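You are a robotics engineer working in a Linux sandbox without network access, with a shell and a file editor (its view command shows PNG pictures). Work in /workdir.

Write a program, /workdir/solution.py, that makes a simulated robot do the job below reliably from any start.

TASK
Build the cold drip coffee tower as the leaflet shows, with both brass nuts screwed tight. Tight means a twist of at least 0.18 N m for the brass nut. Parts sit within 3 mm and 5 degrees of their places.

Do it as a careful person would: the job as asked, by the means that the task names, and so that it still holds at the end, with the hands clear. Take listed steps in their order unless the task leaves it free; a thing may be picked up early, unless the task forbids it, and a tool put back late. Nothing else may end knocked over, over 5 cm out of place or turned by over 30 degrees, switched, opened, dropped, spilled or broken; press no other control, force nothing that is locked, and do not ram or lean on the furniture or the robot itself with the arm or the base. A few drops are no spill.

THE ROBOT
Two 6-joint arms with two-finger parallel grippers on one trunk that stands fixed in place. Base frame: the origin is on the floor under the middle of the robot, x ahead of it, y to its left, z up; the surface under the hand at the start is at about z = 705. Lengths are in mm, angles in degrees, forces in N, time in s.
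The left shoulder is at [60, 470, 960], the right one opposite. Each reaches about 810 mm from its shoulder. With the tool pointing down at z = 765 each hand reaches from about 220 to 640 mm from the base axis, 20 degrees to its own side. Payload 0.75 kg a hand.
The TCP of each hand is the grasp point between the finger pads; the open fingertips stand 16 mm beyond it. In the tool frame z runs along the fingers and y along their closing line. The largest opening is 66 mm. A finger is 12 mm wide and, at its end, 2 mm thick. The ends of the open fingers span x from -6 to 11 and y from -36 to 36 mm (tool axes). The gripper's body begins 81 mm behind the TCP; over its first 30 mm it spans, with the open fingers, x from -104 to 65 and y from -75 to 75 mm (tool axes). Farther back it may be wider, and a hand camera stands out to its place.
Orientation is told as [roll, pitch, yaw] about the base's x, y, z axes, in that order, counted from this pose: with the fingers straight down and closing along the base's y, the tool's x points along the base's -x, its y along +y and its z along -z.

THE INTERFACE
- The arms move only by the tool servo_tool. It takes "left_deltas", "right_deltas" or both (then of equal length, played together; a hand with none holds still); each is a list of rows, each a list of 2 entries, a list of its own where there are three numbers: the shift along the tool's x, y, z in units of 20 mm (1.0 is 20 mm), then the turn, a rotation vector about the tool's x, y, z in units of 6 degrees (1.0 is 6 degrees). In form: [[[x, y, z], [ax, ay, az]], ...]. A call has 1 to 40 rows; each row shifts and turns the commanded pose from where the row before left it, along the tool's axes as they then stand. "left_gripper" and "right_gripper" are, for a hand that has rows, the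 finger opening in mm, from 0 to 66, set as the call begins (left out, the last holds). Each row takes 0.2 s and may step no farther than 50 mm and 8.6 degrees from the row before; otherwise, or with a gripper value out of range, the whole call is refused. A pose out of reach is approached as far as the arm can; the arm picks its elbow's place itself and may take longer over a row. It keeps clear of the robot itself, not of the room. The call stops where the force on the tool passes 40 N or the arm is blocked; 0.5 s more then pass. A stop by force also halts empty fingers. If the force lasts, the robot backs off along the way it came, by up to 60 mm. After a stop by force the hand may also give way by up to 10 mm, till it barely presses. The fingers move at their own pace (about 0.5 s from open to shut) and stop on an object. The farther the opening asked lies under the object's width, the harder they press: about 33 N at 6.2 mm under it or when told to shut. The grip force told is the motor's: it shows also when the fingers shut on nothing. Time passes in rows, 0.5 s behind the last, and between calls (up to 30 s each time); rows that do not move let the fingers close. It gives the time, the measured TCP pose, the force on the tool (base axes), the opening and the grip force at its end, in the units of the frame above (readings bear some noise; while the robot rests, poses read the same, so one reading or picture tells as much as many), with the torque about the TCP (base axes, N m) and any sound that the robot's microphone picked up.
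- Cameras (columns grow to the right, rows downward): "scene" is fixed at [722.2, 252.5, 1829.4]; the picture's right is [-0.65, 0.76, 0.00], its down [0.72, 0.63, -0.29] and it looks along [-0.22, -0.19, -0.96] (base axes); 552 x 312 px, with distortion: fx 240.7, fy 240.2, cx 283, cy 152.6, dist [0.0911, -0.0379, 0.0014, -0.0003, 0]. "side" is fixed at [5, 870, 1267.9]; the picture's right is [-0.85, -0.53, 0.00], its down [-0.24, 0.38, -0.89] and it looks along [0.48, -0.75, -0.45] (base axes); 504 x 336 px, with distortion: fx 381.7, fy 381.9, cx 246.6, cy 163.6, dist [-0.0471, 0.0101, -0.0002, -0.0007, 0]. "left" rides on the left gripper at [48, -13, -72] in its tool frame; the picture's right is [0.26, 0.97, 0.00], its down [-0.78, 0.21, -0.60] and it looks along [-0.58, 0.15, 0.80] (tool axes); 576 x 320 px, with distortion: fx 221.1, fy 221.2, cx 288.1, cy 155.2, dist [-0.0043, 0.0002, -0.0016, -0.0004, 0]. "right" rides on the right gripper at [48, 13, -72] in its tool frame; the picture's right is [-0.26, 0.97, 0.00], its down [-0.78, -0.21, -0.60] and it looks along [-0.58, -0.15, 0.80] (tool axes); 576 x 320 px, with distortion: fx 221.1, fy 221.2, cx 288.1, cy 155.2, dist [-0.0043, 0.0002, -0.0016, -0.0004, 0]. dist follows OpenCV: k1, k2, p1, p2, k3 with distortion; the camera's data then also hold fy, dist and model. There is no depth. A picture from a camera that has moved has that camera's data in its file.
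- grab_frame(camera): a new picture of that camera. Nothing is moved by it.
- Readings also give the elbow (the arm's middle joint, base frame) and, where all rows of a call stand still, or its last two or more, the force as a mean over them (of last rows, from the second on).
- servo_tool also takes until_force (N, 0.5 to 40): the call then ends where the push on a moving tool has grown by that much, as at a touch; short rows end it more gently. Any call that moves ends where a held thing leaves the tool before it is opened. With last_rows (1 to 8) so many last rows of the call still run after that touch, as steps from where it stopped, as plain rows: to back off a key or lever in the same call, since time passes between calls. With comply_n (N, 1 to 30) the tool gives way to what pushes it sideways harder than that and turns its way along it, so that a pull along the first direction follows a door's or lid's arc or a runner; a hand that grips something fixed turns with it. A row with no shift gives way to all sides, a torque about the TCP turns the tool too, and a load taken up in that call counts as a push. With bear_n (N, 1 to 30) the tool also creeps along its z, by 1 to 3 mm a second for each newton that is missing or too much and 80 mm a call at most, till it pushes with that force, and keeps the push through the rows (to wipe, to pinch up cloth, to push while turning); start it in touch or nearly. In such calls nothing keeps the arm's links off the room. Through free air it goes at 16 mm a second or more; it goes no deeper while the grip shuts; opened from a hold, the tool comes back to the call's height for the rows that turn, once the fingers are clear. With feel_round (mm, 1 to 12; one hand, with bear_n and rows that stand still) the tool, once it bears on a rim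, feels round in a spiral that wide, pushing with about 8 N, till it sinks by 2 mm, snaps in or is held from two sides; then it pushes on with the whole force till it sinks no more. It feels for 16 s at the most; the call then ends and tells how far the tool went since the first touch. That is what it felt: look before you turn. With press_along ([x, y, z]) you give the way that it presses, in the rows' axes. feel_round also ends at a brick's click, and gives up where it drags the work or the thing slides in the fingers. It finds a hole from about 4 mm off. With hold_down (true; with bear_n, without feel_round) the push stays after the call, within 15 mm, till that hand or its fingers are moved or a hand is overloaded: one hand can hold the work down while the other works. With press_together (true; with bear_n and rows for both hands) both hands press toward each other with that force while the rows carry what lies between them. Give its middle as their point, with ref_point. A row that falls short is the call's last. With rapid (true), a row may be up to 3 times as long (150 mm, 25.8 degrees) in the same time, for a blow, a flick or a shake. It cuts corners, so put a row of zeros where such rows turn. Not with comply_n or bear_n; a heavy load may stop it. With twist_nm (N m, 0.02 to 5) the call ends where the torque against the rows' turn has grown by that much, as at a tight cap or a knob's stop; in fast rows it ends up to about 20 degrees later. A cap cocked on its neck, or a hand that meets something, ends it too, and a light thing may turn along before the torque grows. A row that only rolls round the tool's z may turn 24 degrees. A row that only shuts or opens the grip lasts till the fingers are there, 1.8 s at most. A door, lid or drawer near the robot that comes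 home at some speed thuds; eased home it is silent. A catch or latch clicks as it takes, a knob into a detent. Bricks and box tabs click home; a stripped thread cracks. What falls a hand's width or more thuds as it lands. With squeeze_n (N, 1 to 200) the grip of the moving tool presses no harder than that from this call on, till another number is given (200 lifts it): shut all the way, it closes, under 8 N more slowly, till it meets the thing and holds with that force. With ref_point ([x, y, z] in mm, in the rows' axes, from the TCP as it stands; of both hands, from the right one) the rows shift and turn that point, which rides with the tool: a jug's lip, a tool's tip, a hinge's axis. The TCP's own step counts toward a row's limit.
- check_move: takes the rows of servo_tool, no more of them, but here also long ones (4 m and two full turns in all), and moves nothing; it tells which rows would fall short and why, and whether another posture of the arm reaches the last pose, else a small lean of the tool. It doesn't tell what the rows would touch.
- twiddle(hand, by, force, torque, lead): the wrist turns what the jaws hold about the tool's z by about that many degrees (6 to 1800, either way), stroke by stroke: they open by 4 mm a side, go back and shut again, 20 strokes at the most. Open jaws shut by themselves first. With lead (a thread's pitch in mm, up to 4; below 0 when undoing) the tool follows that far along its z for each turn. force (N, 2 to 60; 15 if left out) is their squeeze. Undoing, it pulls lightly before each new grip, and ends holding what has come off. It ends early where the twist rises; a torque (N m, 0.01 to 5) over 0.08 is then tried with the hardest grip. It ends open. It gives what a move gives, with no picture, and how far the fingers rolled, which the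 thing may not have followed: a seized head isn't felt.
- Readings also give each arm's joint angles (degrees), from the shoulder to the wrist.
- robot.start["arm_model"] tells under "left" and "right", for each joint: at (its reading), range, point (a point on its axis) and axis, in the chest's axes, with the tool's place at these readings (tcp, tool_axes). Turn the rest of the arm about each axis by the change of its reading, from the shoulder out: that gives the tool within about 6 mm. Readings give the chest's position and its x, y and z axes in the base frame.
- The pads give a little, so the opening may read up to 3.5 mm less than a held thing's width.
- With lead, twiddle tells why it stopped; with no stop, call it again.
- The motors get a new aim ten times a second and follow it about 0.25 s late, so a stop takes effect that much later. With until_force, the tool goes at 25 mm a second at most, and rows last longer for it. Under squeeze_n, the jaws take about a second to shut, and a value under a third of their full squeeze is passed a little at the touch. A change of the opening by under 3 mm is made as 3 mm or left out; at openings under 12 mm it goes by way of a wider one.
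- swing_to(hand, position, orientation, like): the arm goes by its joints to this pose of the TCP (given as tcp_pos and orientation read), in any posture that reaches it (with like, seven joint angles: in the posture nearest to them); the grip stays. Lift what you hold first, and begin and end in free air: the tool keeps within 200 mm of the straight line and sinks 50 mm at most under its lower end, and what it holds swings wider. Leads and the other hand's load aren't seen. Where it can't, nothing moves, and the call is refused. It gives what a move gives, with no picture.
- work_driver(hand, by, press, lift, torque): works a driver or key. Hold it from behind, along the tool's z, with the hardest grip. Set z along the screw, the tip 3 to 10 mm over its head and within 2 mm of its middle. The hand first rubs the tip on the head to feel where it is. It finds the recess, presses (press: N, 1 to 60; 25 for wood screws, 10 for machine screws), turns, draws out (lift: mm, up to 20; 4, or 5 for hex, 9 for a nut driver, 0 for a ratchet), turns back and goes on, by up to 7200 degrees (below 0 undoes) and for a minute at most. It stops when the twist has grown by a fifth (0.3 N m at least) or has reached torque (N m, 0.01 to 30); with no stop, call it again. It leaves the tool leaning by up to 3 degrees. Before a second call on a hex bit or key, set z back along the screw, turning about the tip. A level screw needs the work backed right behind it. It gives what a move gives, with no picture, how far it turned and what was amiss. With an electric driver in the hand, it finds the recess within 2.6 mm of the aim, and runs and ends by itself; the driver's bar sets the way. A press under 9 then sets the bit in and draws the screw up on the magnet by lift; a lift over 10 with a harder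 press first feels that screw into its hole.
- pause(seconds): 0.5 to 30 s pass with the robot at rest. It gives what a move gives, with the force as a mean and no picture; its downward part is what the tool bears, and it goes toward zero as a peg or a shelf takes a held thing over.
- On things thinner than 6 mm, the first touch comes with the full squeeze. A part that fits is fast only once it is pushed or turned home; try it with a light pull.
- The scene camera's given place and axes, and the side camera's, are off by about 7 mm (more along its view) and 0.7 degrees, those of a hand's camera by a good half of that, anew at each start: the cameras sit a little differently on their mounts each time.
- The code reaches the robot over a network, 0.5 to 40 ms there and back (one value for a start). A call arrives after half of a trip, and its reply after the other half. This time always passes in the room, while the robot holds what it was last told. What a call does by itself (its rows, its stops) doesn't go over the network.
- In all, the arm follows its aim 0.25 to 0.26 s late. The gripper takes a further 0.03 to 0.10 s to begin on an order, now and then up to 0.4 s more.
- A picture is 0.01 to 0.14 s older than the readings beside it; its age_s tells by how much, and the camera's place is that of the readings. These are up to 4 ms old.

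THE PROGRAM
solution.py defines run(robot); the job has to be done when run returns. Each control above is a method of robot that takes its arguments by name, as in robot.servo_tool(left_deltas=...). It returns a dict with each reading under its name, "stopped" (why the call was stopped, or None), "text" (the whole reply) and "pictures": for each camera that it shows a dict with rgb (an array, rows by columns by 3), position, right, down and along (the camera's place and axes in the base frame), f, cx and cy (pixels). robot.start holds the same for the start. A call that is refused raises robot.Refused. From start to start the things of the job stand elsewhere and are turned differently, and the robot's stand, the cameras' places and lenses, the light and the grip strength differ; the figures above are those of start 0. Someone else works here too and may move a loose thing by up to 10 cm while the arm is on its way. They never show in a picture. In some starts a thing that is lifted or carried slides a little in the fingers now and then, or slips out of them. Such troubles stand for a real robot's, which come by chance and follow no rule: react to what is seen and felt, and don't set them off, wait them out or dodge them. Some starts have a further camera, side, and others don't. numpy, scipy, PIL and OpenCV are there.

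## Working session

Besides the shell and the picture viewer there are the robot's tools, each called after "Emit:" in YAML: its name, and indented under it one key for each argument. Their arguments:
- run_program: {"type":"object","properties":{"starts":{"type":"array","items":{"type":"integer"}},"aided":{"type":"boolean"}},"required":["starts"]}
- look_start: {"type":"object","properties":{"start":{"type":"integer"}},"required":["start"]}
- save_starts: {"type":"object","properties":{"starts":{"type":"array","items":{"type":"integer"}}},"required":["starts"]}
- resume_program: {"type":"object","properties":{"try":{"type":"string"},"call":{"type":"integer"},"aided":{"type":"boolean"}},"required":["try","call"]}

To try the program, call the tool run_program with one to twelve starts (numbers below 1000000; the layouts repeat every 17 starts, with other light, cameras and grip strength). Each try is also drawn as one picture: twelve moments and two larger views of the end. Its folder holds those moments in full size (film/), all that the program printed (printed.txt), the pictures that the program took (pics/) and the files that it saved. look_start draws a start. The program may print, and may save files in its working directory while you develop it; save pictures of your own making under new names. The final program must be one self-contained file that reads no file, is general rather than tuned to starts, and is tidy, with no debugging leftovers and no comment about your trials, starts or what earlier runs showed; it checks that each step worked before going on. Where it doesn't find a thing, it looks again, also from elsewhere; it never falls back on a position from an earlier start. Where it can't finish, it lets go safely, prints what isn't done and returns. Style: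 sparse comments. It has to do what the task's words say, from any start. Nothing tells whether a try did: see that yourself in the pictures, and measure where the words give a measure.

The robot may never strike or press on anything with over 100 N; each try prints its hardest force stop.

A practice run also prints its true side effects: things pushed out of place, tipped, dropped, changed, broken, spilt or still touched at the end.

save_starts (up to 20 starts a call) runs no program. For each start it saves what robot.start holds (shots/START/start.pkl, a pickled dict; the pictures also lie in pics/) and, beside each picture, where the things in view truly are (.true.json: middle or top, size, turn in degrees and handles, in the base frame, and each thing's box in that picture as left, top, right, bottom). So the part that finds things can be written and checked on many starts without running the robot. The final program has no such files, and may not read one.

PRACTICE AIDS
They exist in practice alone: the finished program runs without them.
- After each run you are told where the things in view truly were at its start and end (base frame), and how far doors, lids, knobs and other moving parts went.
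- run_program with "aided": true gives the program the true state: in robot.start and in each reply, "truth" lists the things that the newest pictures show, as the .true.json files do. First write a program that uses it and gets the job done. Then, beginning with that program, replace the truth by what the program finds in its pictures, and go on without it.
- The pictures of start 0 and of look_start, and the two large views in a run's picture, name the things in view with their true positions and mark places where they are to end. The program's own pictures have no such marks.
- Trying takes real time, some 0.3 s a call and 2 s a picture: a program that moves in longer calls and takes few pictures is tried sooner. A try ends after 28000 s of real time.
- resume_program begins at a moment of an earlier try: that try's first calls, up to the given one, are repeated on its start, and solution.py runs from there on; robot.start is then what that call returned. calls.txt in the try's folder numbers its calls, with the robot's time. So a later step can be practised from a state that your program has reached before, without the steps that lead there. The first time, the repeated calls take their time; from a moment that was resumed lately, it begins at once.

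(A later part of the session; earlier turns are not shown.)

```bash
cd /workdir && cat src/g_cell.py && cat mk.sh
```

```text
# ---------------------------------------------------------------- the two arms in the room

class Cell:
    """The arms, what is known of the room, and moves that keep clear of it."""

    def __init__(self, robot):
        self.arms = []
        self.arms += [Arm(robot, name, self.arms) for name in ("left", "right")]
        self.things, self.fixtures, self.views = [], list(TRUNK), []
        self.lost, self.tried, self.clutter = [], [], None

    def other(self, arm):
        return self.arms[arm is self.arms[0]]

    def obstacles(self, *leave):
        held = [arm.held for arm in self.arms]
        return [b for b in self.things + self.fixtures if b not in leave and b not in held]

    def outfit(self, arm):
        """The balls of the hand and of what it holds."""
        hand = hand_balls(arm.opening, arm.side)
        return hand if arm.held is None else np.vstack([hand, carried(arm.hold, arm.held.shape.balls())])

    def room(self, arm, postures, hand, bodies, both=True):
        """The least gap in each posture; to the other arm it counts 25 mm less."""
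        balls = np.array([arm_balls(arm, q, hand) for q in postures])
        least = gaps(balls, bodies).min(1)
        if both:
            other = self.other(arm)
            theirs = arm_balls(other, other.q, self.outfit(other))[::2]
            for k, mine in enumerate(balls[:, ::2]):
                least[k] = min(least[k], apart(mine, theirs) - 25)
        return least

    def route(self, arm, start, goal, margin=18.0):
        """Postures that lead to the goal through free air."""
        hand, bodies = self.outfit(arm), self.obstacles()
        ends = self.room(arm, [start, goal], hand, bodies)
        lever = np.array([500, 500, 450, 200, 220, 110.0])

        def free(a, b):
            qs = np.linspace(a, b, int(norm((b - a) * lever) / 14) + 2)
            need = np.minimum.reduce([np.full(len(qs), margin)] +
                                     [gap - 1.5 + 0.08 * norm((qs - q) * lever, axis=1) for q, gap in zip((start, goal), ends)])
            return (self.room(arm, qs, hand, bodies) >= need).all()

        if free(start, goal):
            return [goal]
        nodes = []
        for q, up, back in itertools.product((start, goal), (0, 40, 90, 160, 240), (0, 50, 120)):
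            T = arm.fk(q)
            inward = unit((arm.shoulder - T[:3, 3]) * [1, 1, 0])
            nodes += [arm.ik(shifted(T, up * EZ + back * way)) for way in (inward, -T[:3, 2] * [1, 1, 0])[:1 + (back > 0)]]
        for share in DICE.uniform(0, 1, 50):
            nodes.append(start + (goal - start) * share + rad([0, -20, 5, 0, 0, 0]) + DICE.normal(size=6) * rad(14))
        nodes = [q for q in nodes if q is not None and arm.slack(q) > 0]
        nodes = np.array([start, goal] + [q for q, gap in zip(nodes, self.room(arm, nodes, hand, bodies)) if gap > margin])
        costs, known = norm((nodes[:, None] - nodes) * lever, axis=2) + 40, set()
        costs[0, 1] = costs[1, 0] = np.inf
        for _ in range(400):
            before = dijkstra(costs, indices=0, return_predecessors=True)[1]
            if before[1] < 0:
                break
            path = [1]
            while path[0]:
                path.insert(0, before[path[0]])
            for edge in zip(path, path[1:]):
                if edge not in known and not free(*nodes[list(edge)]):
                    costs[edge] = costs[edge[::-1]] = np.inf
                    break
                known.add(edge)
            else:
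                return list(nodes[path[1:]])
        raise Trouble(f"the {arm.name} arm finds no free way")

    def raised(self, arm, q):
        """The posture lifted till the hand and its load clear all that may stand on the table."""
        T, balls = arm.fk(q), self.outfit(arm)
        up = TABLE + 125 - (apply(T, balls[:, :3])[:, 2] - balls[:, 3]).min()
        high = arm.ik(shifted(T, up * EZ))
        usable = up > 15 and high is not None and arm.slack(high) > 0
        return high if usable and self.room(arm, [high], balls, self.obstacles())[0] > 18 else q

    def travel(self, arm, goal):
        if arm.astray():
            say("    astray")  # DEV
            arm.anchor()
        stops = [arm.q, goal]
        if norm((arm.fk(goal) - arm.T)[:2, 3]) > 110:
            stops[1:1] = [self.raised(arm, q) for q in stops]
        arm.follow([q for a, b in zip(stops, stops[1:]) if (a != b).any() for q in self.route(arm, a, b)] or [goal])

    def park(self, arm):
        goal = arm.ik(arm.hand_pose(*PARK))
        if abs(goal - arm.q).max() > rad(5):
            self.travel(arm, goal)
            arm.anchor()

    def survey(self):
        """Looks over the table with both hands and calibrates the arms on those pictures."""
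        for arm in self.arms:
            arm.anchor()
            if arm.T[2, 3] < 1000:
                arm.line(shifted(arm.T, (1010 - arm.T[2, 3]) * EZ), 25)
            arm.follow([arm.ik(arm.hand_pose(*PARK))])
        for arm in self.arms:
            for place in SURVEY:
                arm.follow([arm.ik(arm.hand_pose(*place))], rest=2)
                self.views.append(arm.look())
            arm.follow([arm.ik(arm.hand_pose(*PARK))])
        counts = calibrate(self.arms, self.views)
        for arm in self.arms:
            arm.anchor()
            arm.wood = wood_tone([view for view in self.views if view.chain is arm])
        return counts

    def overview(self):
        """New pictures of the whole table."""
        views = []
        for arm in self.arms:
            if arm.held is None:
                self.park(self.other(arm))
                arm.grip(OPEN, 1)
                for place in SURVEY:
                    views += self.look_from(arm, [arm.ik(shifted(arm.hand_pose(*place), up * EZ)) for up in (-20, 30, 80)])
        return views

    def look_from(self, arm, postures):
        """A picture from the first of these postures that can be reached, if any."""
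        for q in postures:
            if q is not None and arm.slack(q) > 0 and self.room(arm, [q], self.outfit(arm), self.obstacles())[0] > 25:
                try:
                    route = self.route(arm, arm.q, q)
                except Trouble:
                    continue
                arm.follow(route, rest=2)
                return [arm.look()]
        return []

    def look_at(self, point, distance=260, elevations=(58, 75, 42)):
        """Pictures of a place from four sides, taken by the nearer free hand."""
        arm = min((arm for arm in self.arms if arm.held is None), key=lambda arm: norm(arm.shoulder - point))
        if self.other(arm).held is None:
            self.park(self.other(arm))
        arm.grip(OPEN, 1)
        views, home = [], np.arctan2(*(arm.shoulder - point)[1::-1])
        for azimuth in home + rad([-90, 0, 90, 180]):
            aside = np.array(list(itertools.product(rad([0, -35, 35]), rad(elevations))))
            directions = [heading_to(azimuth + a, e) for a, e in aside]
            posts = [(abs(aside[k] - aside[0]).sum() + more / 200 + 0.3 * abs(q - arm.q).sum() + abs(q[3]) / 2, q)
                     for more in (0, 70) for q, k, gap in viewpoints(self, arm, point, directions, distance + more)
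                     if gap > 30]
            views += self.look_from(arm, [q for _, q in sorted(posts, key=lambda p: p[0])[:3]])
        for view in views:
            view.hidden = hand_solids(self.other(arm))
        return views

    def chart(self):
        """Maps what stands in the way besides the things of the job."""
        self.clutter = Clutter(self.views, self.things)
        sockets = [Body("socket", b.T, SOCKETS[b.kind]) for b in self.things if b.kind in SOCKETS and b.tilt < rad(8)]
        self.fixtures = TRUNK + sockets + [Body("clutter", np.eye(4), self.clutter)]

    def seek(self, kinds):
        """Finds things of these kinds on the table and looks closer at those in doubt."""
        found = find(kinds, self.views, self.things)
        say("  seek", [(b.kind, b.middle.round(), round(deg(b.tilt)), round(b.merit, 2)) for b in found if len(kinds) < 5 or b.merit < 1.5])  # DEV
        self.things += found
        self.chart()
        doubtful = [b for b in found if b.merit <= SURE]
        for body in doubtful:
            self.views += self.look_at(body.middle)
        self.things = [b for b in self.things if b not in doubtful]
        self.things += [b for b in find([b.kind for b in doubtful], self.views, self.things) if b.merit > LIKELY]
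        say("  again", [(b.kind, b.middle.round(), round(deg(b.tilt)), round(b.merit, 2)) for b in self.things if b not in found])  # DEV

    def take_stock(self, kinds):
        """Finds all the things and what else stands in the way."""
        for attempt in range(3):
            missing = list((collections.Counter(kinds) - collections.Counter(b.kind for b in self.things)).elements())
            if set(missing) <= {"board"} and attempt:
                break
            if attempt == 2:
                raise Trouble("not found: " + ", ".join(missing))
            self.views += self.overview() if attempt else []
            self.seek(missing)
        self.chart()
        self.views = [next(view for view in self.views if view.chain is arm) for arm in self.arms]

    def find_again(self, part, floors=()):
        """Looks for a part near where it was last, on the table or at these heights, then over the whole table."""
        others, last = [b for b in self.things if b is not part], part.middle

        def best(views, plans):
            found = [b for plan, floor in plans for b in find([part.kind], views, others, plan, floor, np.inf)]
            say("  found", [(b.kind, b.middle.round(), round(deg(b.tilt)), round(b.merit, 2)) for b in found])  # DEV
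            return max(found, key=lambda b: b.merit, default=None)

        views = self.look_at(np.r_[last[:2], np.mean([TABLE, *floors]) + 30])
        for plan, enough in ((patch(last, 170 + part.shape.radius), LIKELY), (PLAN, 1.0)):
            if plan is PLAN:
                views += self.overview()
            guess = best(views, [(plan, TABLE)] + [(patch(last, 130), floor) for floor in floors]) if views else None
            if guess is not None:
                part.T = guess.T
                views += self.look_at(guess.middle, 165 + part.shape.radius, (45, 58, 32))
                heights = [floor for floor in (TABLE, *floors) if abs(floor - guess.floor) < 40]
                guess = best(views, [(patch(guess.middle, 50 + part.shape.radius), floor) for floor in heights])
            keep(views, [guess] * (guess is not None), others)  # DEV
            if guess is not None and guess.merit > enough:
                part.T = guess.T
                if part.kind in ("sleeve", "shelf") and part.T[2, 2] < 0:
                    part.T = part.T @ pose(2 * part.shape.middle, rx(np.pi))
                return self.clutter.fence(self.things)
        part.T = shifted(part.T, last - part.middle)
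        raise Trouble(f"the {part.kind} is nowhere to be seen")
#!/bin/sh
# usage: mk.sh [dev files...]  -> solution.py
cd /workdir && cat src/[a-y]_*.py "$@" > solution.py && python -c "compile(open('solution.py').read(),'s','exec')"
```

```bash
cd /workdir && cat src/m_tower.py | sed -n 1,290p
```

```text
# ---------------------------------------------------------------- building the tower

Slot = collections.namedtuple("Slot", "kind x z gates")

# Where each part's foot sits on the base, and the openings (receiver, height on it) that it has to pass.
RODS = [("base", 223)]
STACK = [Slot("jar", 0, 21, [("base", 25)]),
         Slot("strainer", 0, 76, [("jar", 62)]),
         Slot("shelf", 0, 105, RODS),
         Slot("cup", 0, 99, [("shelf", 10)]),
         Slot("filter", 0, 118.5, [("cup", 64)]),
         Slot("spreader", 0, 157, [("filter", 66), ("cup", 64)]),
         Slot("sleeve", ROD, 115, RODS),
         Slot("sleeve", -ROD, 115, RODS),
         Slot("shelf", 0, 199, RODS),
         Slot("nut", ROD, 216, RODS),
         Slot("nut", -ROD, 216, RODS),
         Slot("tank", 0, 195, [("shelf", 10)]),
         Slot("valve", 0, 190, [("tank", 17)]),
         Slot("lid", 0, 263.3, [("valve", 100), ("tank", 74)])]
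NUT_SEAT, STROKE = 209.0, rad(300)
# A nut is tight once it has borne the first of these twists in one stroke, the second in two, and so on.
TWISTS = 0.25, 0.22, 0.2, 0.18


class Builder(Hands):
    """Stacks the parts on the base."""

    def __init__(self, robot):
        super().__init__(robot)
        self.tower, self.slots, self.watcher = [], [], None
        self.goal, self.laid, self.setbacks, self.twists = None, None, 0, []

    def receiver(self, gate):
        return [b for b in self.tower if b.kind == gate[0]][-1]

    def mouth(self, slot, k, like=None):
        """The part's pose when its foot is level with a gate, turned as nearly like the given pose as fits."""
        R, gate = self.tower[0].T[:3, :3], slot.gates[k]
        if like is not None and slot.kind == "shelf":
            R = R @ rz(np.pi * (like[:3, 0] @ R[:, 0] < 0))
        elif like is not None:
            R = turn_onto(like[:3, 2], R[:, 2]) @ like[:3, :3]
        return pose(apply(self.receiver(gate).T, (slot.x, 0, gate[1])), R)

    def seat(self, slot, like=None):
        T = self.mouth(slot, -1, like)
        return T @ pose((0, 0, slot.z - (inverse(self.tower[0].T) @ T)[2, 3]))

    def above(self, slot, like=None):
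        receiver, height = self.receiver(slot.gates[0]), slot.gates[0][1]
        rim = 0 if receiver.kind == "base" else receiver.shape.height - height
        return shifted(self.mouth(slot, 0, like), (rim + 22) * EZ)

    def stations(self, slot, like=None):
        low, high = self.seat(slot, like), self.above(slot, like)
        return [shifted(low, (high - low)[:3, 3] * k) for k in np.linspace(0, 1, 2 + int((high - low)[2, 3] / 50))]

    def level(self):
        """Stands the tower's model upright on the table again and draws its parts toward their seats."""
        base = self.tower[0]
        level = pose(base.middle, turn_onto(base.T[:3, 2], EZ)) @ pose(-base.middle) @ base.T
        level[2, 3] = TABLE
        for part, slot in zip(self.tower[1:], self.slots):
            T = inverse(base.T) @ part.T
            R = rz(np.pi * (T[0, 0] < 0)) if part.kind == "shelf" else levelled(T)[:3, :3]
            part.T = level @ nudged(T, 0.4 * difference(pose((slot.x, 0, slot.z), R), T))
        base.T = level

    def fit_held(self, arm, loose, views, reach):
        """Fits the held part to the views, also as if it had slid in the fingers."""
        part, start, trials = arm.held, arm.held.T, []
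        slides = [-down * EZ for down in np.arange(0, max(part.shape.height - inverse(arm.hold)[2, 3], 0) + 15, 8)]
        slides += [along * start[:3, 0] for along in (-18, -9, 9, 18) if part.kind == "shelf"]
        for slide in slides:
            part.T = shifted(start, slide)
            fit([loose(part)], views, self.things, reach, views)
            doubt = 10 * slide.any() + (4 * not_brass(part, views[0]) if part.kind == "sleeve" else 0)
            trials.append((part.seen * (part.score - 0.4) - doubt, part.T))
        part.T = max(trials, key=lambda t: t[0])[1]
        say("    slid", (part.T - start)[:3, 3], [round(t[0]) for t in trials]) if part.T is not trials[0][1] else 0  # DEV

    def measure(self, arm, part, loose, reach=14):
        """Fits tower and part to new pictures, in the arm's own frame; tells whether both were found."""
        own = arm.look()
        views, tower, others = [own], self.tower, self.things
        on_base = inverse(tower[0].T) @ part.T
        self.level()
        part.T = arm.T @ arm.hold if arm.held is part else tower[0].T @ on_base
        if self.watcher is not None:
            side = self.watcher.look()
            side.hidden = hand_solids(arm)
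            fit([freedom(tower, (3, 3, 1.5), (0.3, 0.3, 1))], [side], others, 10, [side])
            seen_from = inverse(tower[0].T) @ side.T
            views.append(side)
        fit([freedom(tower, (2, 2, 1.5), (0.4, 0.4, 0.6))], [own], others, 14, [own])
        if self.watcher is not None:
            side.T = tower[0].T @ seen_from
        if arm.held is part:
            self.fit_held(arm, loose, views, reach)
        else:
            part.T = tower[0].T @ on_base
            fit([loose(part)], views, others, reach, views)
        play = [freedom([b], (0.7, 0.7, 0.2), (0.4, 0.4, 0.4 * (b.kind == "shelf"))) for b in tower[1:]]
        fit([freedom(tower, (1.5, 1.5, 1), (0.3, 0.3, 0.4)), loose(part)] + play, views, others, 4, [own])
        found = sum(b.score * b.seen for b in tower) / (sum(b.seen for b in tower) + 1)
        found = found > 0.45 and part.score > 0.35
        if found and arm.held is part:
            arm.hold = inverse(arm.T) @ part.T
        say("    measured", round(sum(b.score * b.seen for b in tower) / (sum(b.seen for b in tower) + 1), 2), round(part.score, 2), part.seen, np.sqrt(np.diag(part.spread))[:3])  # DEV
        keep(views, tower + [part], others)  # DEV
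        return found

    def gauge(self, arm):
        """Measures how the held part lies to the tower, also after it has slid in the fingers."""
        axes, pinch = arm.T[:3, :3], apply(arm.T, PINCH)
        for wide in (1, 2.5):
            play = (2.5 * wide, 1.2, 2.5 * wide), (1.5, 4 * wide, 1.2 * wide)
            if self.measure(arm, arm.held, lambda part: freedom([part], *play, axes, pinch), int(14 * wide)):
                return
        raise Trouble(f"the {arm.held.kind} or the tower is not to be seen")

    def thread(self, arm, slot, k):
        """Lowers the held part through a gate."""
        part = arm.held
        depth = min(7.0, (self.mouth(slot, k) - self.seat(slot))[2, 3] + 2)
        lever = ROD if part.kind == "shelf" else min(part.shape.tubes[0, 1], 12)

        def goal(height):
            return shifted(self.mouth(slot, k, arm.T @ arm.hold), height * EZ) @ inverse(arm.hold)

        def miss():
            self.gauge(arm)
            x = difference(part.T, self.mouth(slot, k, part.T))
            say("    off gate", x[:3], deg(x[3:]))  # DEV
            return x

        for attempt in range(8):
            for again in range(4 if k == 0 else 1):
                if k == 0:
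                    arm.sink(goal(6))
                else:
                    arm.line(goal(3), 6)
                x = miss()
                if norm(x[:2]) + ROD * abs(x[5]) < 0.8 + 0.25 * again and norm(x[3:5]) < rad(1.5 + 0.5 * again):
                    break
            arm.advance(-(x[2] + depth) * EZ)
            for radii in ((2, 3), (3, 4.5), ()):
                x = miss()
                if x[2] + lever * norm(x[3:5]) < -2.2:
                    if norm(x[:2]) < 4 + 0.5 * attempt:
                        return
                    break
                if radii:
                    say("    stir", radii)  # DEV
                    arm.stir(goal(-depth), radii)
            arm.line(shifted(arm.T, (7 + max(-x[2], 0)) * EZ), 5)
        raise Trouble(f"the {part.kind} does not go in")

    def lower(self, arm, slot):
        """Brings the threaded part down to its seat, or as near as the hand can; it slides the rest by itself."""
        part, before = arm.held, np.inf
        for _ in range(5):
            x = difference(part.T, self.seat(slot, part.T))
            say("    off seat", x[:3], deg(x[3:]))  # DEV
            if norm(x[:2]) > 7:
                raise Trouble(f"the {part.kind} comes down beside its seat")
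            if x[2] < 1.5 or x[2] > before - 0.8:
                return
            if x[2] > 12:
                arm.line(self.seat(slot, part.T) @ inverse(arm.hold), 6)
            else:
                arm.advance(-(x[2] + 0.5) * EZ)
            before = x[2]
            self.gauge(arm)

    def bring(self, arm, slot):
        """Carries the held part over its slot and has the other hand watch."""
        part = arm.held
        self.travel(arm, arm.reach(self.above(slot, self.goal) @ inverse(arm.hold)))
        part.T = arm.T @ arm.hold
        postures = [arm.q, arm.reach(self.seat(slot, part.T) @ inverse(arm.hold))]
        r = 6 if part.kind == "shelf" else part.shape.tubes[:, 1].max() + 2
        ring = [r * rz(a)[:, 0] + [x, 0, 0] for a in np.arange(6) * 1.05 for x in ((-ROD, ROD) if r == 6 else (0,))]
        points = np.vstack([apply(shifted(T, z * EZ), ring) for T, z in (
            (self.above(slot), 4), (self.above(slot), -20), (self.above(slot), -40), (self.seat(slot), 12),
            (self.above(slot), 0.5 * part.shape.height))])
        landmarks = np.vstack([apply(b.T, b.shape.fixed[::40, :3]) for b in self.tower[-4:]])
        self.watcher = self.post(arm, points, landmarks, postures, 200.0 if slot.kind == "shelf" else 160.0)
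        self.gauge(arm)
        postures = [arm.ik(T @ inverse(arm.hold)) for T in self.stations(slot, part.T)]
        palm = hand_balls(arm.opening, arm.side)[2 * len(FINGER):]
        say("    palm room", self.room(arm, postures, palm, self.obstacles(), False).min()) if all(q is not None for q in postures) else 0  # DEV
        if any(q is None for q in postures) or self.room(arm, postures, palm, self.obstacles(), False).min() < 0:
            self.goal = None
            raise Trouble(f"the {part.kind} is held so that the hand cannot take it to its seat")

    def dismiss(self):
        if self.watcher is not None:
            self.park(self.watcher)
        self.watcher = None

    def over_slot(self, part, slot):
        """How far a part at its slot has to rise to be free of the tower."""
        x = difference(self.above(slot), part.T)
        return max(x[2], 0) if norm(x[:2]) < 30 else 0

    def fetch(self, slot):
        """Picks up a part for the slot, after setting it down in a handier pose if need be; gives the arm."""
        goals = self.stations(slot)
        for _ in range(4):
            loose = [b for b in self.things if b.kind == slot.kind and b not in self.tower]
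            plan = max((self.planner(b, styles(b.kind)[0])(goals) for b in loose), key=lambda p: p.merit)
            say(f"  {slot.kind} plan", plan.merit, plan.arm and plan.arm.name, plan.part.middle, deg(plan.part.tilt), plan.arm and plan.grasp[:3, 3], plan.arm and deg(angle(plan.grasp[:3, 2], -EZ)))  # DEV
            detour = self.rearrangement(plan.part, goals) if plan.merit < len(self.tried) else None
            if detour is None and plan.merit < 0:
                break
            say("  detour", detour and (detour.merit, detour.arm.name, detour.goal[:3, 3], detour.goal[:3, 2], deg(angle(detour.grasp[:3, 2], -EZ)))) if detour else 0  # DEV
            self.goal = None if detour else plan.goal
            self.pick(detour or plan, max(45, self.over_slot(plan.part, slot)))
            self.setbacks = 0
            if detour is None:
                return plan.arm
            self.set_down(detour.arm, detour.goal)
            self.tried = []
            self.regain()
        raise Trouble(f"no grasp takes the {slot.kind} to the tower")

    def seated(self, part, slot):
        x = difference(part.T, self.seat(slot, part.T))
        say("    placed", x[:3], deg(x[3:]))  # DEV
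        return norm(x[:2]) < 4.5 and -10 < x[2] < 3 and norm(x[3:]) < rad(5)

    def lay(self, slot):
        """Puts a part on its seat, lets it go and looks whether it has stayed there."""
        arm = next((arm for arm in self.arms if arm.held is not None), None) or self.fetch(slot)
        part = arm.held
        self.bring(arm, slot)
        for k in range(len(slot.gates)):
            self.thread(arm, slot, k)
        self.lower(arm, slot)
        self.release(arm)
        self.lost.append(part)
        for up in (22, 10):
            arm.line(shifted(arm.T, up * EZ), 8, rest=2)
            part.T = self.seat(slot, part.T)
            if self.measure(arm, part, lambda b: freedom([b], (1.8, 1.8, 2.5), (2.5, 2.5, 0.5))) and self.seated(part, slot):
                self.laid = self.lost.pop()
                arm.line(shifted(arm.T, 25 * EZ))
                return
        raise Trouble(f"the {part.kind} does not sit right")

    def install(self, slot):
        if self.laid is None:
            self.lay(slot)
            self.dismiss()
        if slot.kind == "nut":
            self.screw(self.laid)
            slot = slot._replace(z=NUT_SEAT)
        self.tower.append(self.laid)
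        self.slots.append(slot)
        self.laid, self.tried, self.twists = None, [], []
        self.level()

    # ------------------------------------------------------------ getting over troubles

    def resight(self):
        """Finds the tower again, wherever near it has been pushed."""
        base, parts = self.tower[0], self.tower + [self.laid] * (self.laid is not None)
        views = self.look_at(base.middle + 0.5 * max(b.middle[2] - TABLE for b in parts) * EZ)
        others = [b for b in self.obstacles(*parts) if b in self.things]
        on_base, start, trials = [inverse(base.T) @ b.T for b in parts], base.T, []

        def put(T):
            for body, local in zip(parts, on_base):
                body.T = T @ local

        for turn in rad(np.arange(-30, 31, 3)):
            put(start @ spin(turn))
            merit, offset = sweep(parts, views, others, lattice(114, 3))
            trials.append((merit, shifted(base.T, offset)))
        put(max(trials, key=lambda t: t[0])[1])
        score = fit([freedom(parts, (4, 4, 1), (0.2, 0.2, 2))], views, others, 12)
        say("  resight", score, difference(base.T, start)[:3], deg(difference(base.T, start)[5]), [round(b.score, 2) for b in parts])  # DEV
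        keep(views, parts, others)  # DEV
        if score < 0.4:
            put(start)
            raise Trouble("the tower is not to be seen")
```

```bash
cd /workdir && cat src/m_tower.py | sed -n 290,545p; cat src/y_run.py
```

```text
            raise Trouble("the tower is not to be seen")
        self.level()

    @property
    def slot(self):
        return STACK[min(len(self.slots), len(STACK) - 1)]

    def back_off(self, arm):
        """Takes a hand away from whatever it touches; a threaded part is let go, as it might drag the tower along."""
        arm.anchor()
        part = arm.held
        if part is not None:
            arm.send([], 4)
            part.T = arm.T @ arm.hold
            x = difference(part.T, self.mouth(self.slot, 0))
            if abs(arm.opening + 1.2 - arm.style.width) > 5 or norm(x[:2]) < 5 and x[2] < -5:
                say("  lost from the hand", part.kind, arm.opening, part.middle)  # DEV
                arm.held = None
                self.lost.append(part)
            else:
                arm.line(shifted(arm.T, self.over_slot(part, self.slot) * EZ), 8)
        if arm.held is None and abs(arm.ik(arm.hand_pose(*PARK)) - arm.q).max() > rad(5):
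            # Fingers that are shut on nothing may stand in a hole.
            if arm.opening > 3:
                arm.grip(min(OPEN, arm.opening + 22 if part is None else arm.style.opening))
            away = shifted(arm.T @ pose((0, 0, -25)), 15 * EZ)
            if arm.ik(away) is not None:
                arm.line(away)

    def regain(self):
        """Finds the parts that are not where they were known to be, also on the tower."""
        while self.lost:
            part, slot, floors = self.lost[-1], self.slot, []
            if norm((part.T - self.tower[0].T)[:2, 3]) < 200:
                tops = [s.z + SHAPES[s.kind].height for s in self.slots if s.kind == "shelf" or s is self.slots[-1]]
                gates = [self.mouth(slot, k)[2, 3] - TABLE for k in range(len(slot.gates))]
                for z in [slot.z, 25] + tops + gates:
                    if all(abs(TABLE + z - 3 - floor) > 7 for floor in floors):
                        floors.append(TABLE + z - 3)
            self.find_again(part, floors)
            self.lost = [b for b in self.lost if b is not part]
            if self.seated(part, slot):
                self.laid = part

    def recover(self):
        """Frees the hands after a step has failed and looks how things stand; a hold that fails again is given up."""
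        self.watcher, self.setbacks = None, self.setbacks + 1
        at_tower = any(norm((arm.T - self.tower[0].T)[:2, 3]) < 160 for arm in self.arms)
        for arm in self.arms:
            self.back_off(arm)
        if at_tower:
            self.resight()
        for arm in self.arms:
            if arm.held is not None and (self.setbacks > 2 or self.goal is None):
                self.put_aside(arm)
        self.regain()

    def persist(self, step, *args):
        for attempt in range(9):
            try:
                if attempt:
                    self.recover()
                return step(*args)
            except MISHAPS as trouble:
                reason = trouble
                troubled(self, trouble)  # DEV
        raise reason

    def build(self):
        self.survey()
        self.take_stock(["board", "board", "base"] + [slot.kind for slot in STACK])
        self.tower = [b for b in self.things if b.kind == "base"]
        self.level()
        checkpoint(self, "stock")  # DEV
        self.persist(self.draw_near)
        checkpoint(self, "near")  # DEV
        self.go_on()

    def go_on(self):
        for slot in STACK[len(self.slots):]:
            self.persist(self.install, slot)
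            checkpoint(self, str(len(self.slots)))  # DEV
        for arm in self.arms:
            self.park(arm)

    def give_up(self):
        """Puts back what a hand holds and takes both hands away."""
        for arm in self.arms:
            with contextlib.suppress(*MISHAPS):
                self.back_off(arm)
                if arm.held is not None:
                    self.put_aside(arm)
        for arm in self.arms:
            with contextlib.suppress(*MISHAPS):
                self.park(arm)

    # ------------------------------------------------------------ screwing the nuts

    def around(self, arm, nut, up=0.0):
        """The upright tool on the nut's axis, wound back for a stroke."""
        T = pose(nut.T[:3, 3] + (19 + up) * EZ, ry(np.pi))
        return T @ spin(-STROKE / 2 - arm.reach(T)[5])

    def way_left(self, arm, nut):
        """Looks how high the nut still stands over the shelf."""
        if not self.measure(arm, nut, lambda nut: freedom([nut], (0.5, 0.5, 1.2), (0.5, 0.5, 0))):
            if self.setbacks > 1:
                self.laid, self.lost = None, [nut]
            raise Trouble("the nut is not to be seen on its rod")
        return (inverse(self.tower[0].T) @ nut.T)[2, 3] - NUT_SEAT

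    def tighten(self, arm, idle, step):
        """Turns the gripped nut till it stalls in the pads or the stroke ends; gives the most twist that it bore."""
        twists, turned, width = [], 0.0, arm.opening
        while twists or turned < STROKE - rad(45):
            if not twists:
                start = arm.T
            turn = rad(10) if twists else step
            twist, turned = arm.roll(turn, 2) - idle, turned + turn
            say("      twist", deg(turned), twist, arm.opening, (arm.T - start)[:2, 3])  # DEV
            if twists or twist > 0.09:
                twists.append(twist)
                slipping = abs(arm.opening - width) > 1 or norm((arm.T - start)[:2, 3]) > 2.5
                if slipping or twist > 0.33 or twists[0] + 0.1 * len(twists) > 0.47:
                    break
        return max(twists, default=0.0)

    def screw(self, nut):
        """Runs a nut that sits on its rod down to the shelf and tightens it."""
        arm = min(self.arms, key=lambda arm: norm(arm.shoulder - nut.middle))
        self.park(self.other(arm))
        arm.grip(44, 4)
        self.travel(arm, arm.reach(self.around(arm, nut, 25)))
        idle = []
        for stroke in range(18):
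            left = self.way_left(arm, nut)
            off = difference(arm.T, self.around(arm, nut))[:3]
            say("    stroke", stroke, left, off)  # DEV
            if norm(off[:2]) > 2.5 or abs(off[2]) > 4:
                arm.sink(self.around(arm, nut), 0.8)
                arm.relax()
            else:
                arm.send([shifted(arm.aim, -off * [0.6, 0.6, 0.8])])
            arm.grip(0, 6, squeeze_n=200)
            if abs(arm.opening - 28) > 2.5:
                raise Trouble("the fingers missed the nut")
            if left > 3.5 and stroke < 4:
                idle.append(arm.roll(STROKE, 2))
            else:
                step = 10 if max(self.twists, default=0) > 0.15 else 20 if left < 2.2 else 30
                self.twists.append(self.tighten(arm, np.median(idle or [0.13]), rad(step)))
            arm.grip(44, 2)
            if any(twist > enough for twist, enough in zip(sorted(self.twists, reverse=True), TWISTS)):
                arm.line(shifted(arm.T, 20 * EZ))
                left = self.way_left(arm, nut)
                say("    tight at", left, np.array(self.twists))  # DEV
                if left > 2.5:
                    self.twists = []
                    raise Trouble("the nut jams above the shelf")
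                return
            arm.roll(-STROKE / 2 - arm.q[5], 1)
        raise Trouble("the nut does not get tight")

    # ------------------------------------------------------------ drawing the base near

    def rod_grasp(self, arm, poses):
        """The best hold on the arm's own rod with the base at all these poses, and its ease."""
        base = self.tower[0]
        x = ROD * arm.side * np.sign(base.T[1, 0])
        grasps = [pose((x, 0, 0), base.T[:3, :3].T) @ grasp(height, rad(heading) * -arm.side, rad(lean))
                  for height in (48, 65, 85) for heading in range(-30, 91, 15) for lean in (50, 58, 66)]
        least = np.full(len(grasps), 14.0)
        for T, back in [(T, np.eye(4)) for T in poses] + [(poses[0], pose((0, 0, -50))), (poses[-1], pose((0, 0, -35)))]:
            tools = [T @ G @ back for G in grasps]
            least = np.minimum(least, ease(arm, tools, 40, self.obstacles(base), Body("base", T)))
            hand = hand_balls(40, arm.side)
            across = [(apply(inverse(T) @ tool, hand[:, :3])[:, 0] * np.sign(x) - hand[:, 3]).min() for tool in tools]
            least = np.minimum(least, np.array(across) - 5)
        least -= np.array([0.03 * G[2, 3] + abs(G[0, 2]) - 2 for G in grasps])
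        return grasps[least.argmax()], least.max()

    def site(self):
        """Where on the table both hands reach the tower best."""
        base = self.tower[0]
        boards = [b for b in self.things if b.kind == "board"]
        nearest = np.mean([b.middle[0] for b in boards]) - 135 if boards else base.middle[0] - 150
        balls, bodies = base.shape.balls(), self.obstacles(base)
        balls = balls[balls[:, 2] < 23] + [0, 0, 0.1, 0]
        goals = [pose((x, y, TABLE), base.T[:3, :3]) for x in max(nearest, 345) + np.arange(0, 100, 10)
                 for y in base.T[1, 3] + np.arange(-80, 81, 10)]
        for T in sorted(goals, key=lambda T: T[0, 3] + 0.9 * abs(T[1, 3] + 15) + 0.1 * abs((T - base.T)[1, 3])):
            steps = [shifted(base.T, (T - base.T)[:3, 3] * k) for k in np.linspace(0, 1, 8)]
            room = [min(b.shape.distance(apply(inverse(b.T) @ S, balls[:, :3])).min() for b in bodies) - 6 for S in steps]
            if min(room) > min(room[0] - 1, 10):
                return T
        return base.T

    def sight_base(self, arms):
        base, views = self.tower[0], [arm.look() for arm in arms]
        for view, arm in zip(views, arms):
            view.hidden = hand_solids(self.other(arm))
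        before = base.T
        score = fit([freedom(self.tower, (5, 5, 1), (0.2, 0.2, 2))], views, self.things, 16)
        say("    base", score, difference(base.T, before)[:3], deg(difference(base.T, before)[3:]))  # DEV
        keep(views, self.tower, self.things)  # DEV
        self.level()
        return score > 0.35

    def draw_near(self):
        """Slides the base by its rods to where both hands reach it."""
        base, goal = self.tower[0], self.site()
        say("  site", goal[:3, 3], "from", base.T[:3, 3])  # DEV
        if norm((goal - base.T)[:3, 3]) < 15:
            return
        path = [shifted(base.T, (goal - base.T)[:3, 3] * k) for k in np.linspace(0, 1, 4)]
        holds = [self.rod_grasp(arm, path) for arm in self.arms]
        say("  rods", [(round(m, 1), G[:3, 3], G[:3, 2]) for G, m in holds])  # DEV
        if min(merit for _, merit in holds) < 0:
            raise Trouble("the base's rods are out of reach")
        for arm, (G, _) in zip(self.arms, holds):
            arm.grip(40, 4)
            self.travel(arm, arm.reach(base.T @ G @ pose((0, 0, -50))))
        if not self.sight_base(self.arms):
            raise Trouble("the base is not where it was")
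        for arm, (G, _) in zip(self.arms, holds):
            arm.glide(base.T @ G)
            arm.grip(0, 7, squeeze_n=15)
            say("    opening", arm.opening)  # DEV
        if all(abs(arm.opening - 13) < 3 for arm in self.arms):
            way = (goal - base.T)[:3, 3]
            shares = np.linspace(0, 1, int(norm(way) / 7) + 2)
            starts = [arm.T for arm in self.arms]
            rows = {arm.name + "_deltas": arm.rows(arm.aims_through([shifted(T, way * k) for k in shares]))
                    for arm, T in zip(self.arms, starts)}
            longest = max(map(len, rows.values())) + 1
            reply = self.arms[0].call("servo_tool", **{k: r + [STILL] * (longest - len(r)) for k, r in rows.items()})
            if reply["stopped"]:
                for arm in self.arms:
                    arm.anchor()
            base.T = shifted(base.T, np.mean([(arm.T - T)[:3, 3] for arm, T in zip(self.arms, starts)], 0) * [1, 1, 0])
            say("    dragged", reply["stopped"], base.T[:3, 3])  # DEV
        for arm in self.arms:
            arm.relax()
        for arm in self.arms:
            arm.grip(40)
            arm.line(arm.T @ pose((0, 0, -35)), rest=2)
        found = self.sight_base(self.arms)
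        for arm in self.arms:
            self.park(arm)
        if not found or norm((goal - base.T)[:3, 3]) > 15:
            raise Trouble("the base did not come along")


def run(robot):
    builder = Builder(robot)
    try:
        builder.build()
    except Exception as trouble:
        builder.give_up()
        print(f"Stopped: {trouble}. Not done: " + (", ".join(s.kind for s in STACK[len(builder.slots):]) or "parking"))
```

```bash
cd /workdir && cat src/k_hands.py src/h_grasp.py; grep -n "def beyond" -A14 src/*.py; cat tools/tplan2.py
```

```text
# ---------------------------------------------------------------- picking and setting down

HOVER = pose((12, 0, -65))
Plan = collections.namedtuple("Plan", "merit part arm style grasp goal")


def rising(T):
    return [shifted(T, up * EZ) for up in (0, 50, 25)]


class Hands(Cell):
    """Picks things up and lets them go."""

    def comfort(self, arm, part, style, chosen, poses, picking=False):
        """For each chosen grasp, the best turn about the part's axis and the ease with the part at all these poses."""
        tools = [spin(a) @ style.grasps[k] for k in chosen for a in style.turns]
        stations = [(T, np.eye(4)) for T in poses] + [(poses[0], pose(HOVER[:3, 3] * k)) for k in (1, 0.5)] * picking
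        bodies, least = self.obstacles(part), np.full(len(tools), 14.0)
        for T, back in stations:
            live = np.flatnonzero(least > -8)
            least[live] = np.minimum(least[live], ease(arm, [T @ tools[k] @ back for k in live], style.opening,
                                                       bodies, Body(part.kind, T), reserve=not picking))
        outward = unit((poses[0][:3, 3] - arm.shoulder) * [1, 1, 0])
        least += [0.8 * (poses[0] @ G)[:3, 0] @ -outward for G in tools]
        for tried, k in itertools.product(self.tried * picking, np.flatnonzero(least > 0)):
            x = difference(poses[0] @ tools[k], tried)
            least[k] *= 0.4 if norm(x[:3]) < 20 and norm(x[3:]) < rad(22) else 1
        least = least.reshape(len(chosen), -1)
        return style.turns[least.argmax(1)], least.max(1)

    def planner(self, part, style):
        """Gives a function that finds the best way to take the part through goal poses."""
        every = np.arange(len(style.grasps))
        picks = [(arm, *self.comfort(arm, part, style, every, rising(part.T), picking=True)) for arm in self.arms]

        def plan(goals):
            plans = [Plan(-99, part, None, style, None, None)]
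            for arm, here, first in picks:
                live = np.flatnonzero(first > -2)
                if len(live):
                    there, second = self.comfort(arm, part, style, live, goals)
                    worst = np.minimum(first[live], second)
                    k = np.argmax(worst + 3 * np.minimum(worst - 4, 0) + 0.15 * (first[live] + second) - style.costs[live])
                    plans.append(Plan(worst[k], part, arm, style, spin(here[live[k]]) @ style.grasps[live[k]],
                                      goals[0] @ spin(there[k] - here[live[k]])))
            return max(plans, key=lambda p: p.merit)

        return plan

    def refit(self, part, view):
        """Places a resting part anew by one picture; tells whether it is still about there."""
        before = part.T
        loose = part.tilt > rad(2)
        axes = part.T[:3, :3]
        fit([freedom([part], (3, 3, 1.2), (0, 0, 0)),
             freedom([part], (0, 0, 0), (3 if loose else 0.5,) * 2 + (1.5 * (part.kind == "shelf"),), axes)],
            [view], self.things, 14, [view])
        say("    refit", part.kind, part.middle - apply(before, part.shape.middle), round(part.score, 2), part.seen)  # DEV
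        keep([view], [part], self.things)  # DEV
        if part.score < 0.35:
            part.T = before
        return part.score >= 0.35

    def pick(self, plan, lift=45.0):
        _, part, arm, style, G, _ = plan
        self.park(self.other(arm))
        self.tried.append(part.T @ G)
        arm.grip(style.opening, 4)
        self.travel(arm, arm.reach(part.T @ G @ HOVER))
        arm.send([], 1)
        arm.learn(part.T @ G @ HOVER)
        self.lost.append(part)
        if not self.refit(part, arm.look()):
            raise Trouble(f"the {part.kind} is not where it was")
        tips = carried(part.T @ G, hand_balls(style.opening, arm.side))
        T = shifted(part.T @ G, np.clip(1 - gaps(tips, [], floor=lowest(part)).min(), 0, 4) * EZ)
        x = difference(arm.T, T @ HOVER)
        if norm(x[:3]) > 30 or norm(x[3:]) > rad(15):
            raise Trouble(f"the hand is not over the {part.kind}")
        if abs(x[:3] @ T[:3, 1]) > 2.5:
            arm.glide(T @ pose(0.6 * HOVER[:3, 3]))
        arm.glide(T)
        for _ in range(2):
            if norm(arm.learn(T)) < 2:
                break
            arm.line(T @ pose((0, 0, -14)))
            arm.line(T, 6, T @ pose((0, 0, -14)))
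        say("    at grasp", difference(arm.T, T)[:3], (T - part.T @ G)[2, 3])  # DEV
        if norm(difference(arm.T, T)[:3]) > 6:
            raise Trouble(f"the hand does not get to the {part.kind}")
        arm.grip(0, 8, squeeze_n=GRIPS[part.kind][3])
        say("    opening", arm.opening)  # DEV
        if abs(arm.opening + 1.2 - style.width) > 3:
            raise Trouble(f"the fingers missed the {part.kind}")
        arm.held, arm.hold, arm.style = part, inverse(arm.T) @ part.T, style
        self.lost.remove(part)
        start = arm.T
        arm.line(shifted(start, lift * EZ), 8)
        if (arm.T - start)[2, 3] < lift - 10:
            arm.line(start, 8)
            self.lost.append(part)
            self.release(arm)
            raise Trouble(f"the {part.kind} does not come up freely")

    def release(self, arm):
        part = arm.held
        part.T = arm.T @ arm.hold
        arm.grip(arm.style.opening, 3)
        arm.held = None

    def set_down(self, arm, goal):
        """Lets the held part go at a resting pose, where it may still settle."""
        T = shifted(goal @ inverse(arm.hold), 2 * EZ)
        self.travel(arm, arm.reach(shifted(T, 43 * EZ)))
        arm.glide(T)
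        self.lost.append(arm.held)
        self.release(arm)
        arm.line(arm.T @ HOVER)

    def free_places(self, part):
        """A few places on the boards with room for a part, the best first."""
        edge = np.array([112, 160]) - min(part.shape.radius, 45)
        places = [np.r_[apply(b.T, p)[:2], TABLE + 9] for b in self.things if b.kind == "board"
                  for p in lattice(160, 16) if (abs(p[:2]) < edge).all()]
        places = np.array(places or [np.r_[part.middle[:2], TABLE]])
        bodies = [b for b in self.obstacles(part) if b.kind != "board"]
        room = np.min([gaps(np.c_[places + z * EZ, 0 * places[:, 0]], bodies, 110, floor=0) for z in (5, 40, 80)], axis=0)
        chosen = []
        for count, arm in zip((5, 8), sorted(self.arms, key=lambda arm: norm(arm.shoulder - part.middle))):
            reach = norm((places - arm.shoulder)[:, :2], axis=1)
            for k in np.argsort(0.25 * abs(reach - 400) + np.maximum(reach - 560, 0) - room):
                if len(chosen) < count and all(norm(places[k] - p) > 50 for p in chosen):
                    chosen.append(places[k])
        return chosen

    def rests(self, part):
        """Groups of poses in which a part can be set down: upright, else on its side, else turned as it is."""
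        R, headings = part.T[:3, :3], rad(np.arange(0, 360, 45))
        if part.kind == "shelf":
            tiers = [[rz(a) @ levelled(part.T)[:3, :3] for a in rad([0, 30, -30, 60, -60, 90])]]
        else:
            # A flat part that is let go on its rim, leaning a little, falls onto its foot.
            sides = [ry(rad(tilt)) for tilt in ((78, 90) if part.shape.height < 20 else (90,))] + [R]
            tiers = [[np.eye(3)] * (part.kind != "valve")] + [[rz(a) @ side for a in headings] for side in sides]
        bodies, balls = self.obstacles(part), part.shape.balls()
        for turns, place in itertools.product(tiers, self.free_places(part)):
            poses = [resting(part.kind, place, R) for R in turns]
            yield [T for T in poses if gaps(carried(shifted(T, 6 * EZ), balls), bodies).min() > 2]

    def rearrangement(self, part, goals):
        """A plan that sets a part down where it is easier to take on to the goals, if there is one."""
        start, (usual, spare) = part.T, styles(part.kind)
        planners = [self.planner(part, style) for style in (usual, spare)]
        for poses in self.rests(part):
            plans = [plan(rising(T)) for T in poses for plan in planners]
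            for plan in sorted([p for p in plans if p.merit > 0], key=lambda p: -p.merit)[:3]:
                part.T = plan.goal
                onward = part.tilt > rad(115) or self.planner(part, usual)(goals).merit > 3
                part.T = start
                if onward:
                    return plan
        return None

    def put_aside(self, arm):
        """Sets the held part down on a free place."""
        style = arm.style._replace(grasps=[inverse(arm.hold)])
        for T in itertools.chain.from_iterable(self.rests(arm.held)):
            (turn,), (merit,) = self.comfort(arm, arm.held, style, [0], rising(T))
            if merit > 0:
                return self.set_down(arm, T @ spin(turn))
        raise Trouble(f"there is no place for the {arm.held.kind}")

    def post(self, arm, points, landmarks, postures, distance):
        """Sends the other arm to watch the points from the side, with landmarks in view; gives it, if there is room."""
        watcher, target = self.other(arm), points.mean(0)
        sample = next(v for v in self.views if v.chain is watcher)
        own = unit((arm.camera(arm.told)[:3, 3] - target) * [1, 1, 0])
        directions = [heading_to(a, e) for a in rad(np.arange(0, 360, 20)) for e in rad([14, 28, 45])]
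        screens = [b for b in self.things if b is not arm.held] + hand_solids(arm)
        theirs = np.vstack([arm_balls(arm, q, self.outfit(arm))[::2] for q in postures])
        for distance in (distance, distance + 50):
            posts = []
            clear = [~np.any([b.blocks(points, target + d * distance) for b in screens], axis=0) for d in directions]
            for q, k, gap in viewpoints(self, watcher, target, directions, distance):
                gap = min(gap, apart(arm_balls(watcher, q, self.outfit(watcher))[::2], theirs) - 25) if gap > 5 else gap
                if gap > 5:
                    camera = watcher.fk(q) @ watcher.mount
                    seen = (clear[k] & sample.sees(sample.project(points, camera)[0])).mean()
                    seen += 0.3 * sample.sees(sample.project(landmarks, camera)[0]).mean()
                    posts.append((30 * seen + 12 * abs(np.cross(own, directions[k])[2]) + 0.4 * min(gap, 25)
                                  - 10 * abs(directions[k][2] - 0.35) - abs(q[3]) - 0.5 * abs(q[5]), q))
            for _, q in sorted(posts, key=lambda p: -p[0])[:3]:
                try:
                    route = self.route(watcher, watcher.q, q)
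                except Trouble:
                    continue
                watcher.grip(OPEN, 1)
                watcher.follow(route, rest=2)
                return watcher
        return None


# ---------------------------------------------------------------- choosing grasps and viewpoints

# kind: pinch height, width there, best lean, squeeze
GRIPS = {"jar": (46, 57, 35, 18), "strainer": (14.5, 58, 30, 15), "cup": (48, 54, 35, 18), "filter": (52, 8, 35, 18),
         "spreader": (14.5, 54, 30, 15), "sleeve": (60, 18, 40, 22), "nut": (12, 29, 20, 22), "tank": (56, 57, 35, 18),
         "valve": (90, 14, 35, 18), "lid": (14.5, 57, 30, 15), "shelf": (9, 54, 10, 30)}
Style = collections.namedtuple("Style", "grasps costs turns width opening")


def grasp(height, heading, lean, along=0.0):
    """The tool's pose in a part's frame."""
    R = rz(heading) @ ry(np.pi - lean)
    return pose([along, 0, height] - R @ PINCH, R)


def styles(kind):
    """A kind's grasps at heading zero: those for building, and spare ones for moving a part to a handier pose."""
    height, width, best, _ = GRIPS[kind]

    def style(choices, step, width, opening):
        grasps, costs = zip(*choices)
        return Style(grasps, np.array(costs), rad(np.arange(0, 360, step)), width, min(opening, OPEN))

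    if kind == "shelf":
        across = [(grasp(height, 0, rad(lean), along), 0.06 * abs(lean - best) + 0.05 * abs(along))
                  for lean in range(0, 51, 5) for along in range(-80, 81, 10)]
        by_rim = [(pose((0, -22.2, 4), rx(rad(roll))) @ grasp(5, heading, rad(lean)), 0.1 * (roll + abs(lean)))
                  for roll in range(0, 41, 5) for heading in (0, np.pi) for lean in (0, 15, 30)]
        return style(across, 180, width, OPEN), style(by_rim, 180, 11.5, 24)
    upright = [(grasp(height, 0, rad(lean)), 0.1 * abs(lean - best) + 3 * (lean < 0))
               for lean in (-35, -20, 0, 10, 20, 28, 35, 42, 50, 60, 75, 90)]
    deep = min(height, SHAPES[kind].height - 10.5)
    any_way = [(grasp(height if abs(lean) < 90 else deep, 0, rad(lean)), 0) for lean in range(-175, 180, 10)]
    return style(upright, 15, width, width + 22), style(any_way, 15, width, width + 22)


def ease(arm, poses, opening, bodies, own=None, reserve=False):
    """How comfortably the arm stands in each pose, in millimetres of room; the fingers may come closer."""
    postures = [arm.ik(T) for T in poses]
    slack = np.array([-1 if q is None else arm.slack(q) for q in postures])
    result, good = np.full(len(poses), -99.0), np.flatnonzero(slack > 0)
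    if len(good):
        hand = hand_balls(opening, arm.side)
        balls = np.array([arm_balls(arm, postures[k], hand) for k in good])
        room, n = gaps(balls, bodies, 30), 2 * len(FINGER)
        if own is not None:
            room[:, n:] = np.minimum(room[:, n:], gaps(balls[:, n:], [own], 30))
        tips = np.r_[FINGER[:, 2], FINGER[:, 2]] > -10
        room[:, :n] += np.where(tips, 7, 3)
        for k in np.flatnonzero((balls[:, :len(hand), 0].min(1) < 235) & (room.min(1) > -5)):
            told = carried(arm.as_told(postures[good[k]]), hand)
            room[k, :len(hand)] = np.minimum(room[k, :len(hand)], gaps(told, TRUNK, floor=0) - 4)
        joints = 8 + deg(slack[good])
        if reserve:
            joints = np.minimum(joints, [0.4 * deg(postures[k][2] - arm.bend) - 3 for k in good])
        result[good] = np.minimum(room.min(1), joints) + 0.1 * np.minimum(room[:, n:].min(1), 30) - 3
    return result


def viewpoints(cell, arm, target, directions, distance):
    """Postures in which the hand camera sees the target, each with its direction's number and its room."""
    ray = unit(arm.mount[:3, :3] @ [0, -0.33, 1])
    poses = []
    for direction, turn in itertools.product(directions, rad(np.arange(0, 360, 30))):
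        R = rot(direction * turn) @ turn_onto(ray, -direction)
        poses.append(pose(target + direction * distance - R @ arm.mount[:3, 3], R))
    postures = [(q, k // 12) for k, q in enumerate(map(arm.ik, poses)) if q is not None and arm.slack(q) > rad(3)]
    if not postures:
        return []
    room = cell.room(arm, [q for q, _ in postures], cell.outfit(arm), cell.obstacles())
    return [(q, k, gap) for (q, k), gap in zip(postures, room)]


def heading_to(azimuth, elevation):
    return np.array([np.cos(azimuth) * np.cos(elevation), np.sin(azimuth) * np.cos(elevation), np.sin(elevation)])
src/d_mosaic.py:105:def beyond(bodies, places):
src/d_mosaic.py-106-    """How far places lie outside the bodies' common outline, seen from above."""
src/d_mosaic.py-107-    sides = ConvexHull(np.vstack([apply(b.T, b.shape.corners)[:, :2] for b in bodies])).equations
src/d_mosaic.py-108-    return (places[..., :2] @ sides[:, :2].T + sides[:, 2]).max(-1)
src/d_mosaic.py-109-
src/d_mosaic.py-110-
src/d_mosaic.py-111-def remote(bodies, places):
src/d_mosaic.py-112-    """Whether places lie far from the boards and all else that is known of the job."""
src/d_mosaic.py-113-    return sum(b.kind == "board" for b in bodies) > 1 and beyond(bodies, places) > 130
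src/d_mosaic.py-114-
src/d_mosaic.py-115-
src/d_mosaic.py-116-def proposals(kind, plan, image_at, taken, unlikely):
src/d_mosaic.py-117-    """The likeliest places for a kind, each with its turn and likeness, away from the bodies that have taken theirs."""
src/d_mosaic.py-118-    _, radius, heights, rims = LOOKS[kind]
src/d_mosaic.py-119-    if radius:
exec(open('/workdir/tools/load.py').read())
for s in map(int,sys.argv[1:]):
    c=stocked(s);out=[];base=c.tower[0];goal=base.T;base.T=c.start
    path=[shifted(base.T,(goal-base.T)[:3,3]*k) for k in np.linspace(0,1,4)];out.append('rods %.0f %.0f'%tuple(c.rod_grasp(a,path)[1] for a in c.arms));base.T=goal
    for slot in STACK:
        goals=c.stations(slot)
        loose=[b for b in c.things if b.kind==slot.kind and b not in c.tower]
        p=max((c.planner(b,styles(b.kind)[0])(goals) for b in loose),key=lambda p:p.merit)
        if p.arm:
            el=min(deg(q[2]-p.arm.bend) if (q:=p.arm.ik(shifted(p.goal,(g-goals[0])[:3,3])@p.grasp)) is not None else -1 for g in goals)
            out.append(f'{slot.kind[:3]} {p.merit:.0f} l{deg(angle(p.grasp[:3,2],-EZ)):.0f}')
        else: out.append(slot.kind[:3]+' none')
        if p.merit<1:
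            d=c.rearrangement(p.part,goals);out.append(f'[detour {d and round(d.merit)}]')
        p.part.T=c.seat(slot);c.tower.append(p.part);c.slots.append(slot)
    print(s,' | '.join(out),flush=True)
```

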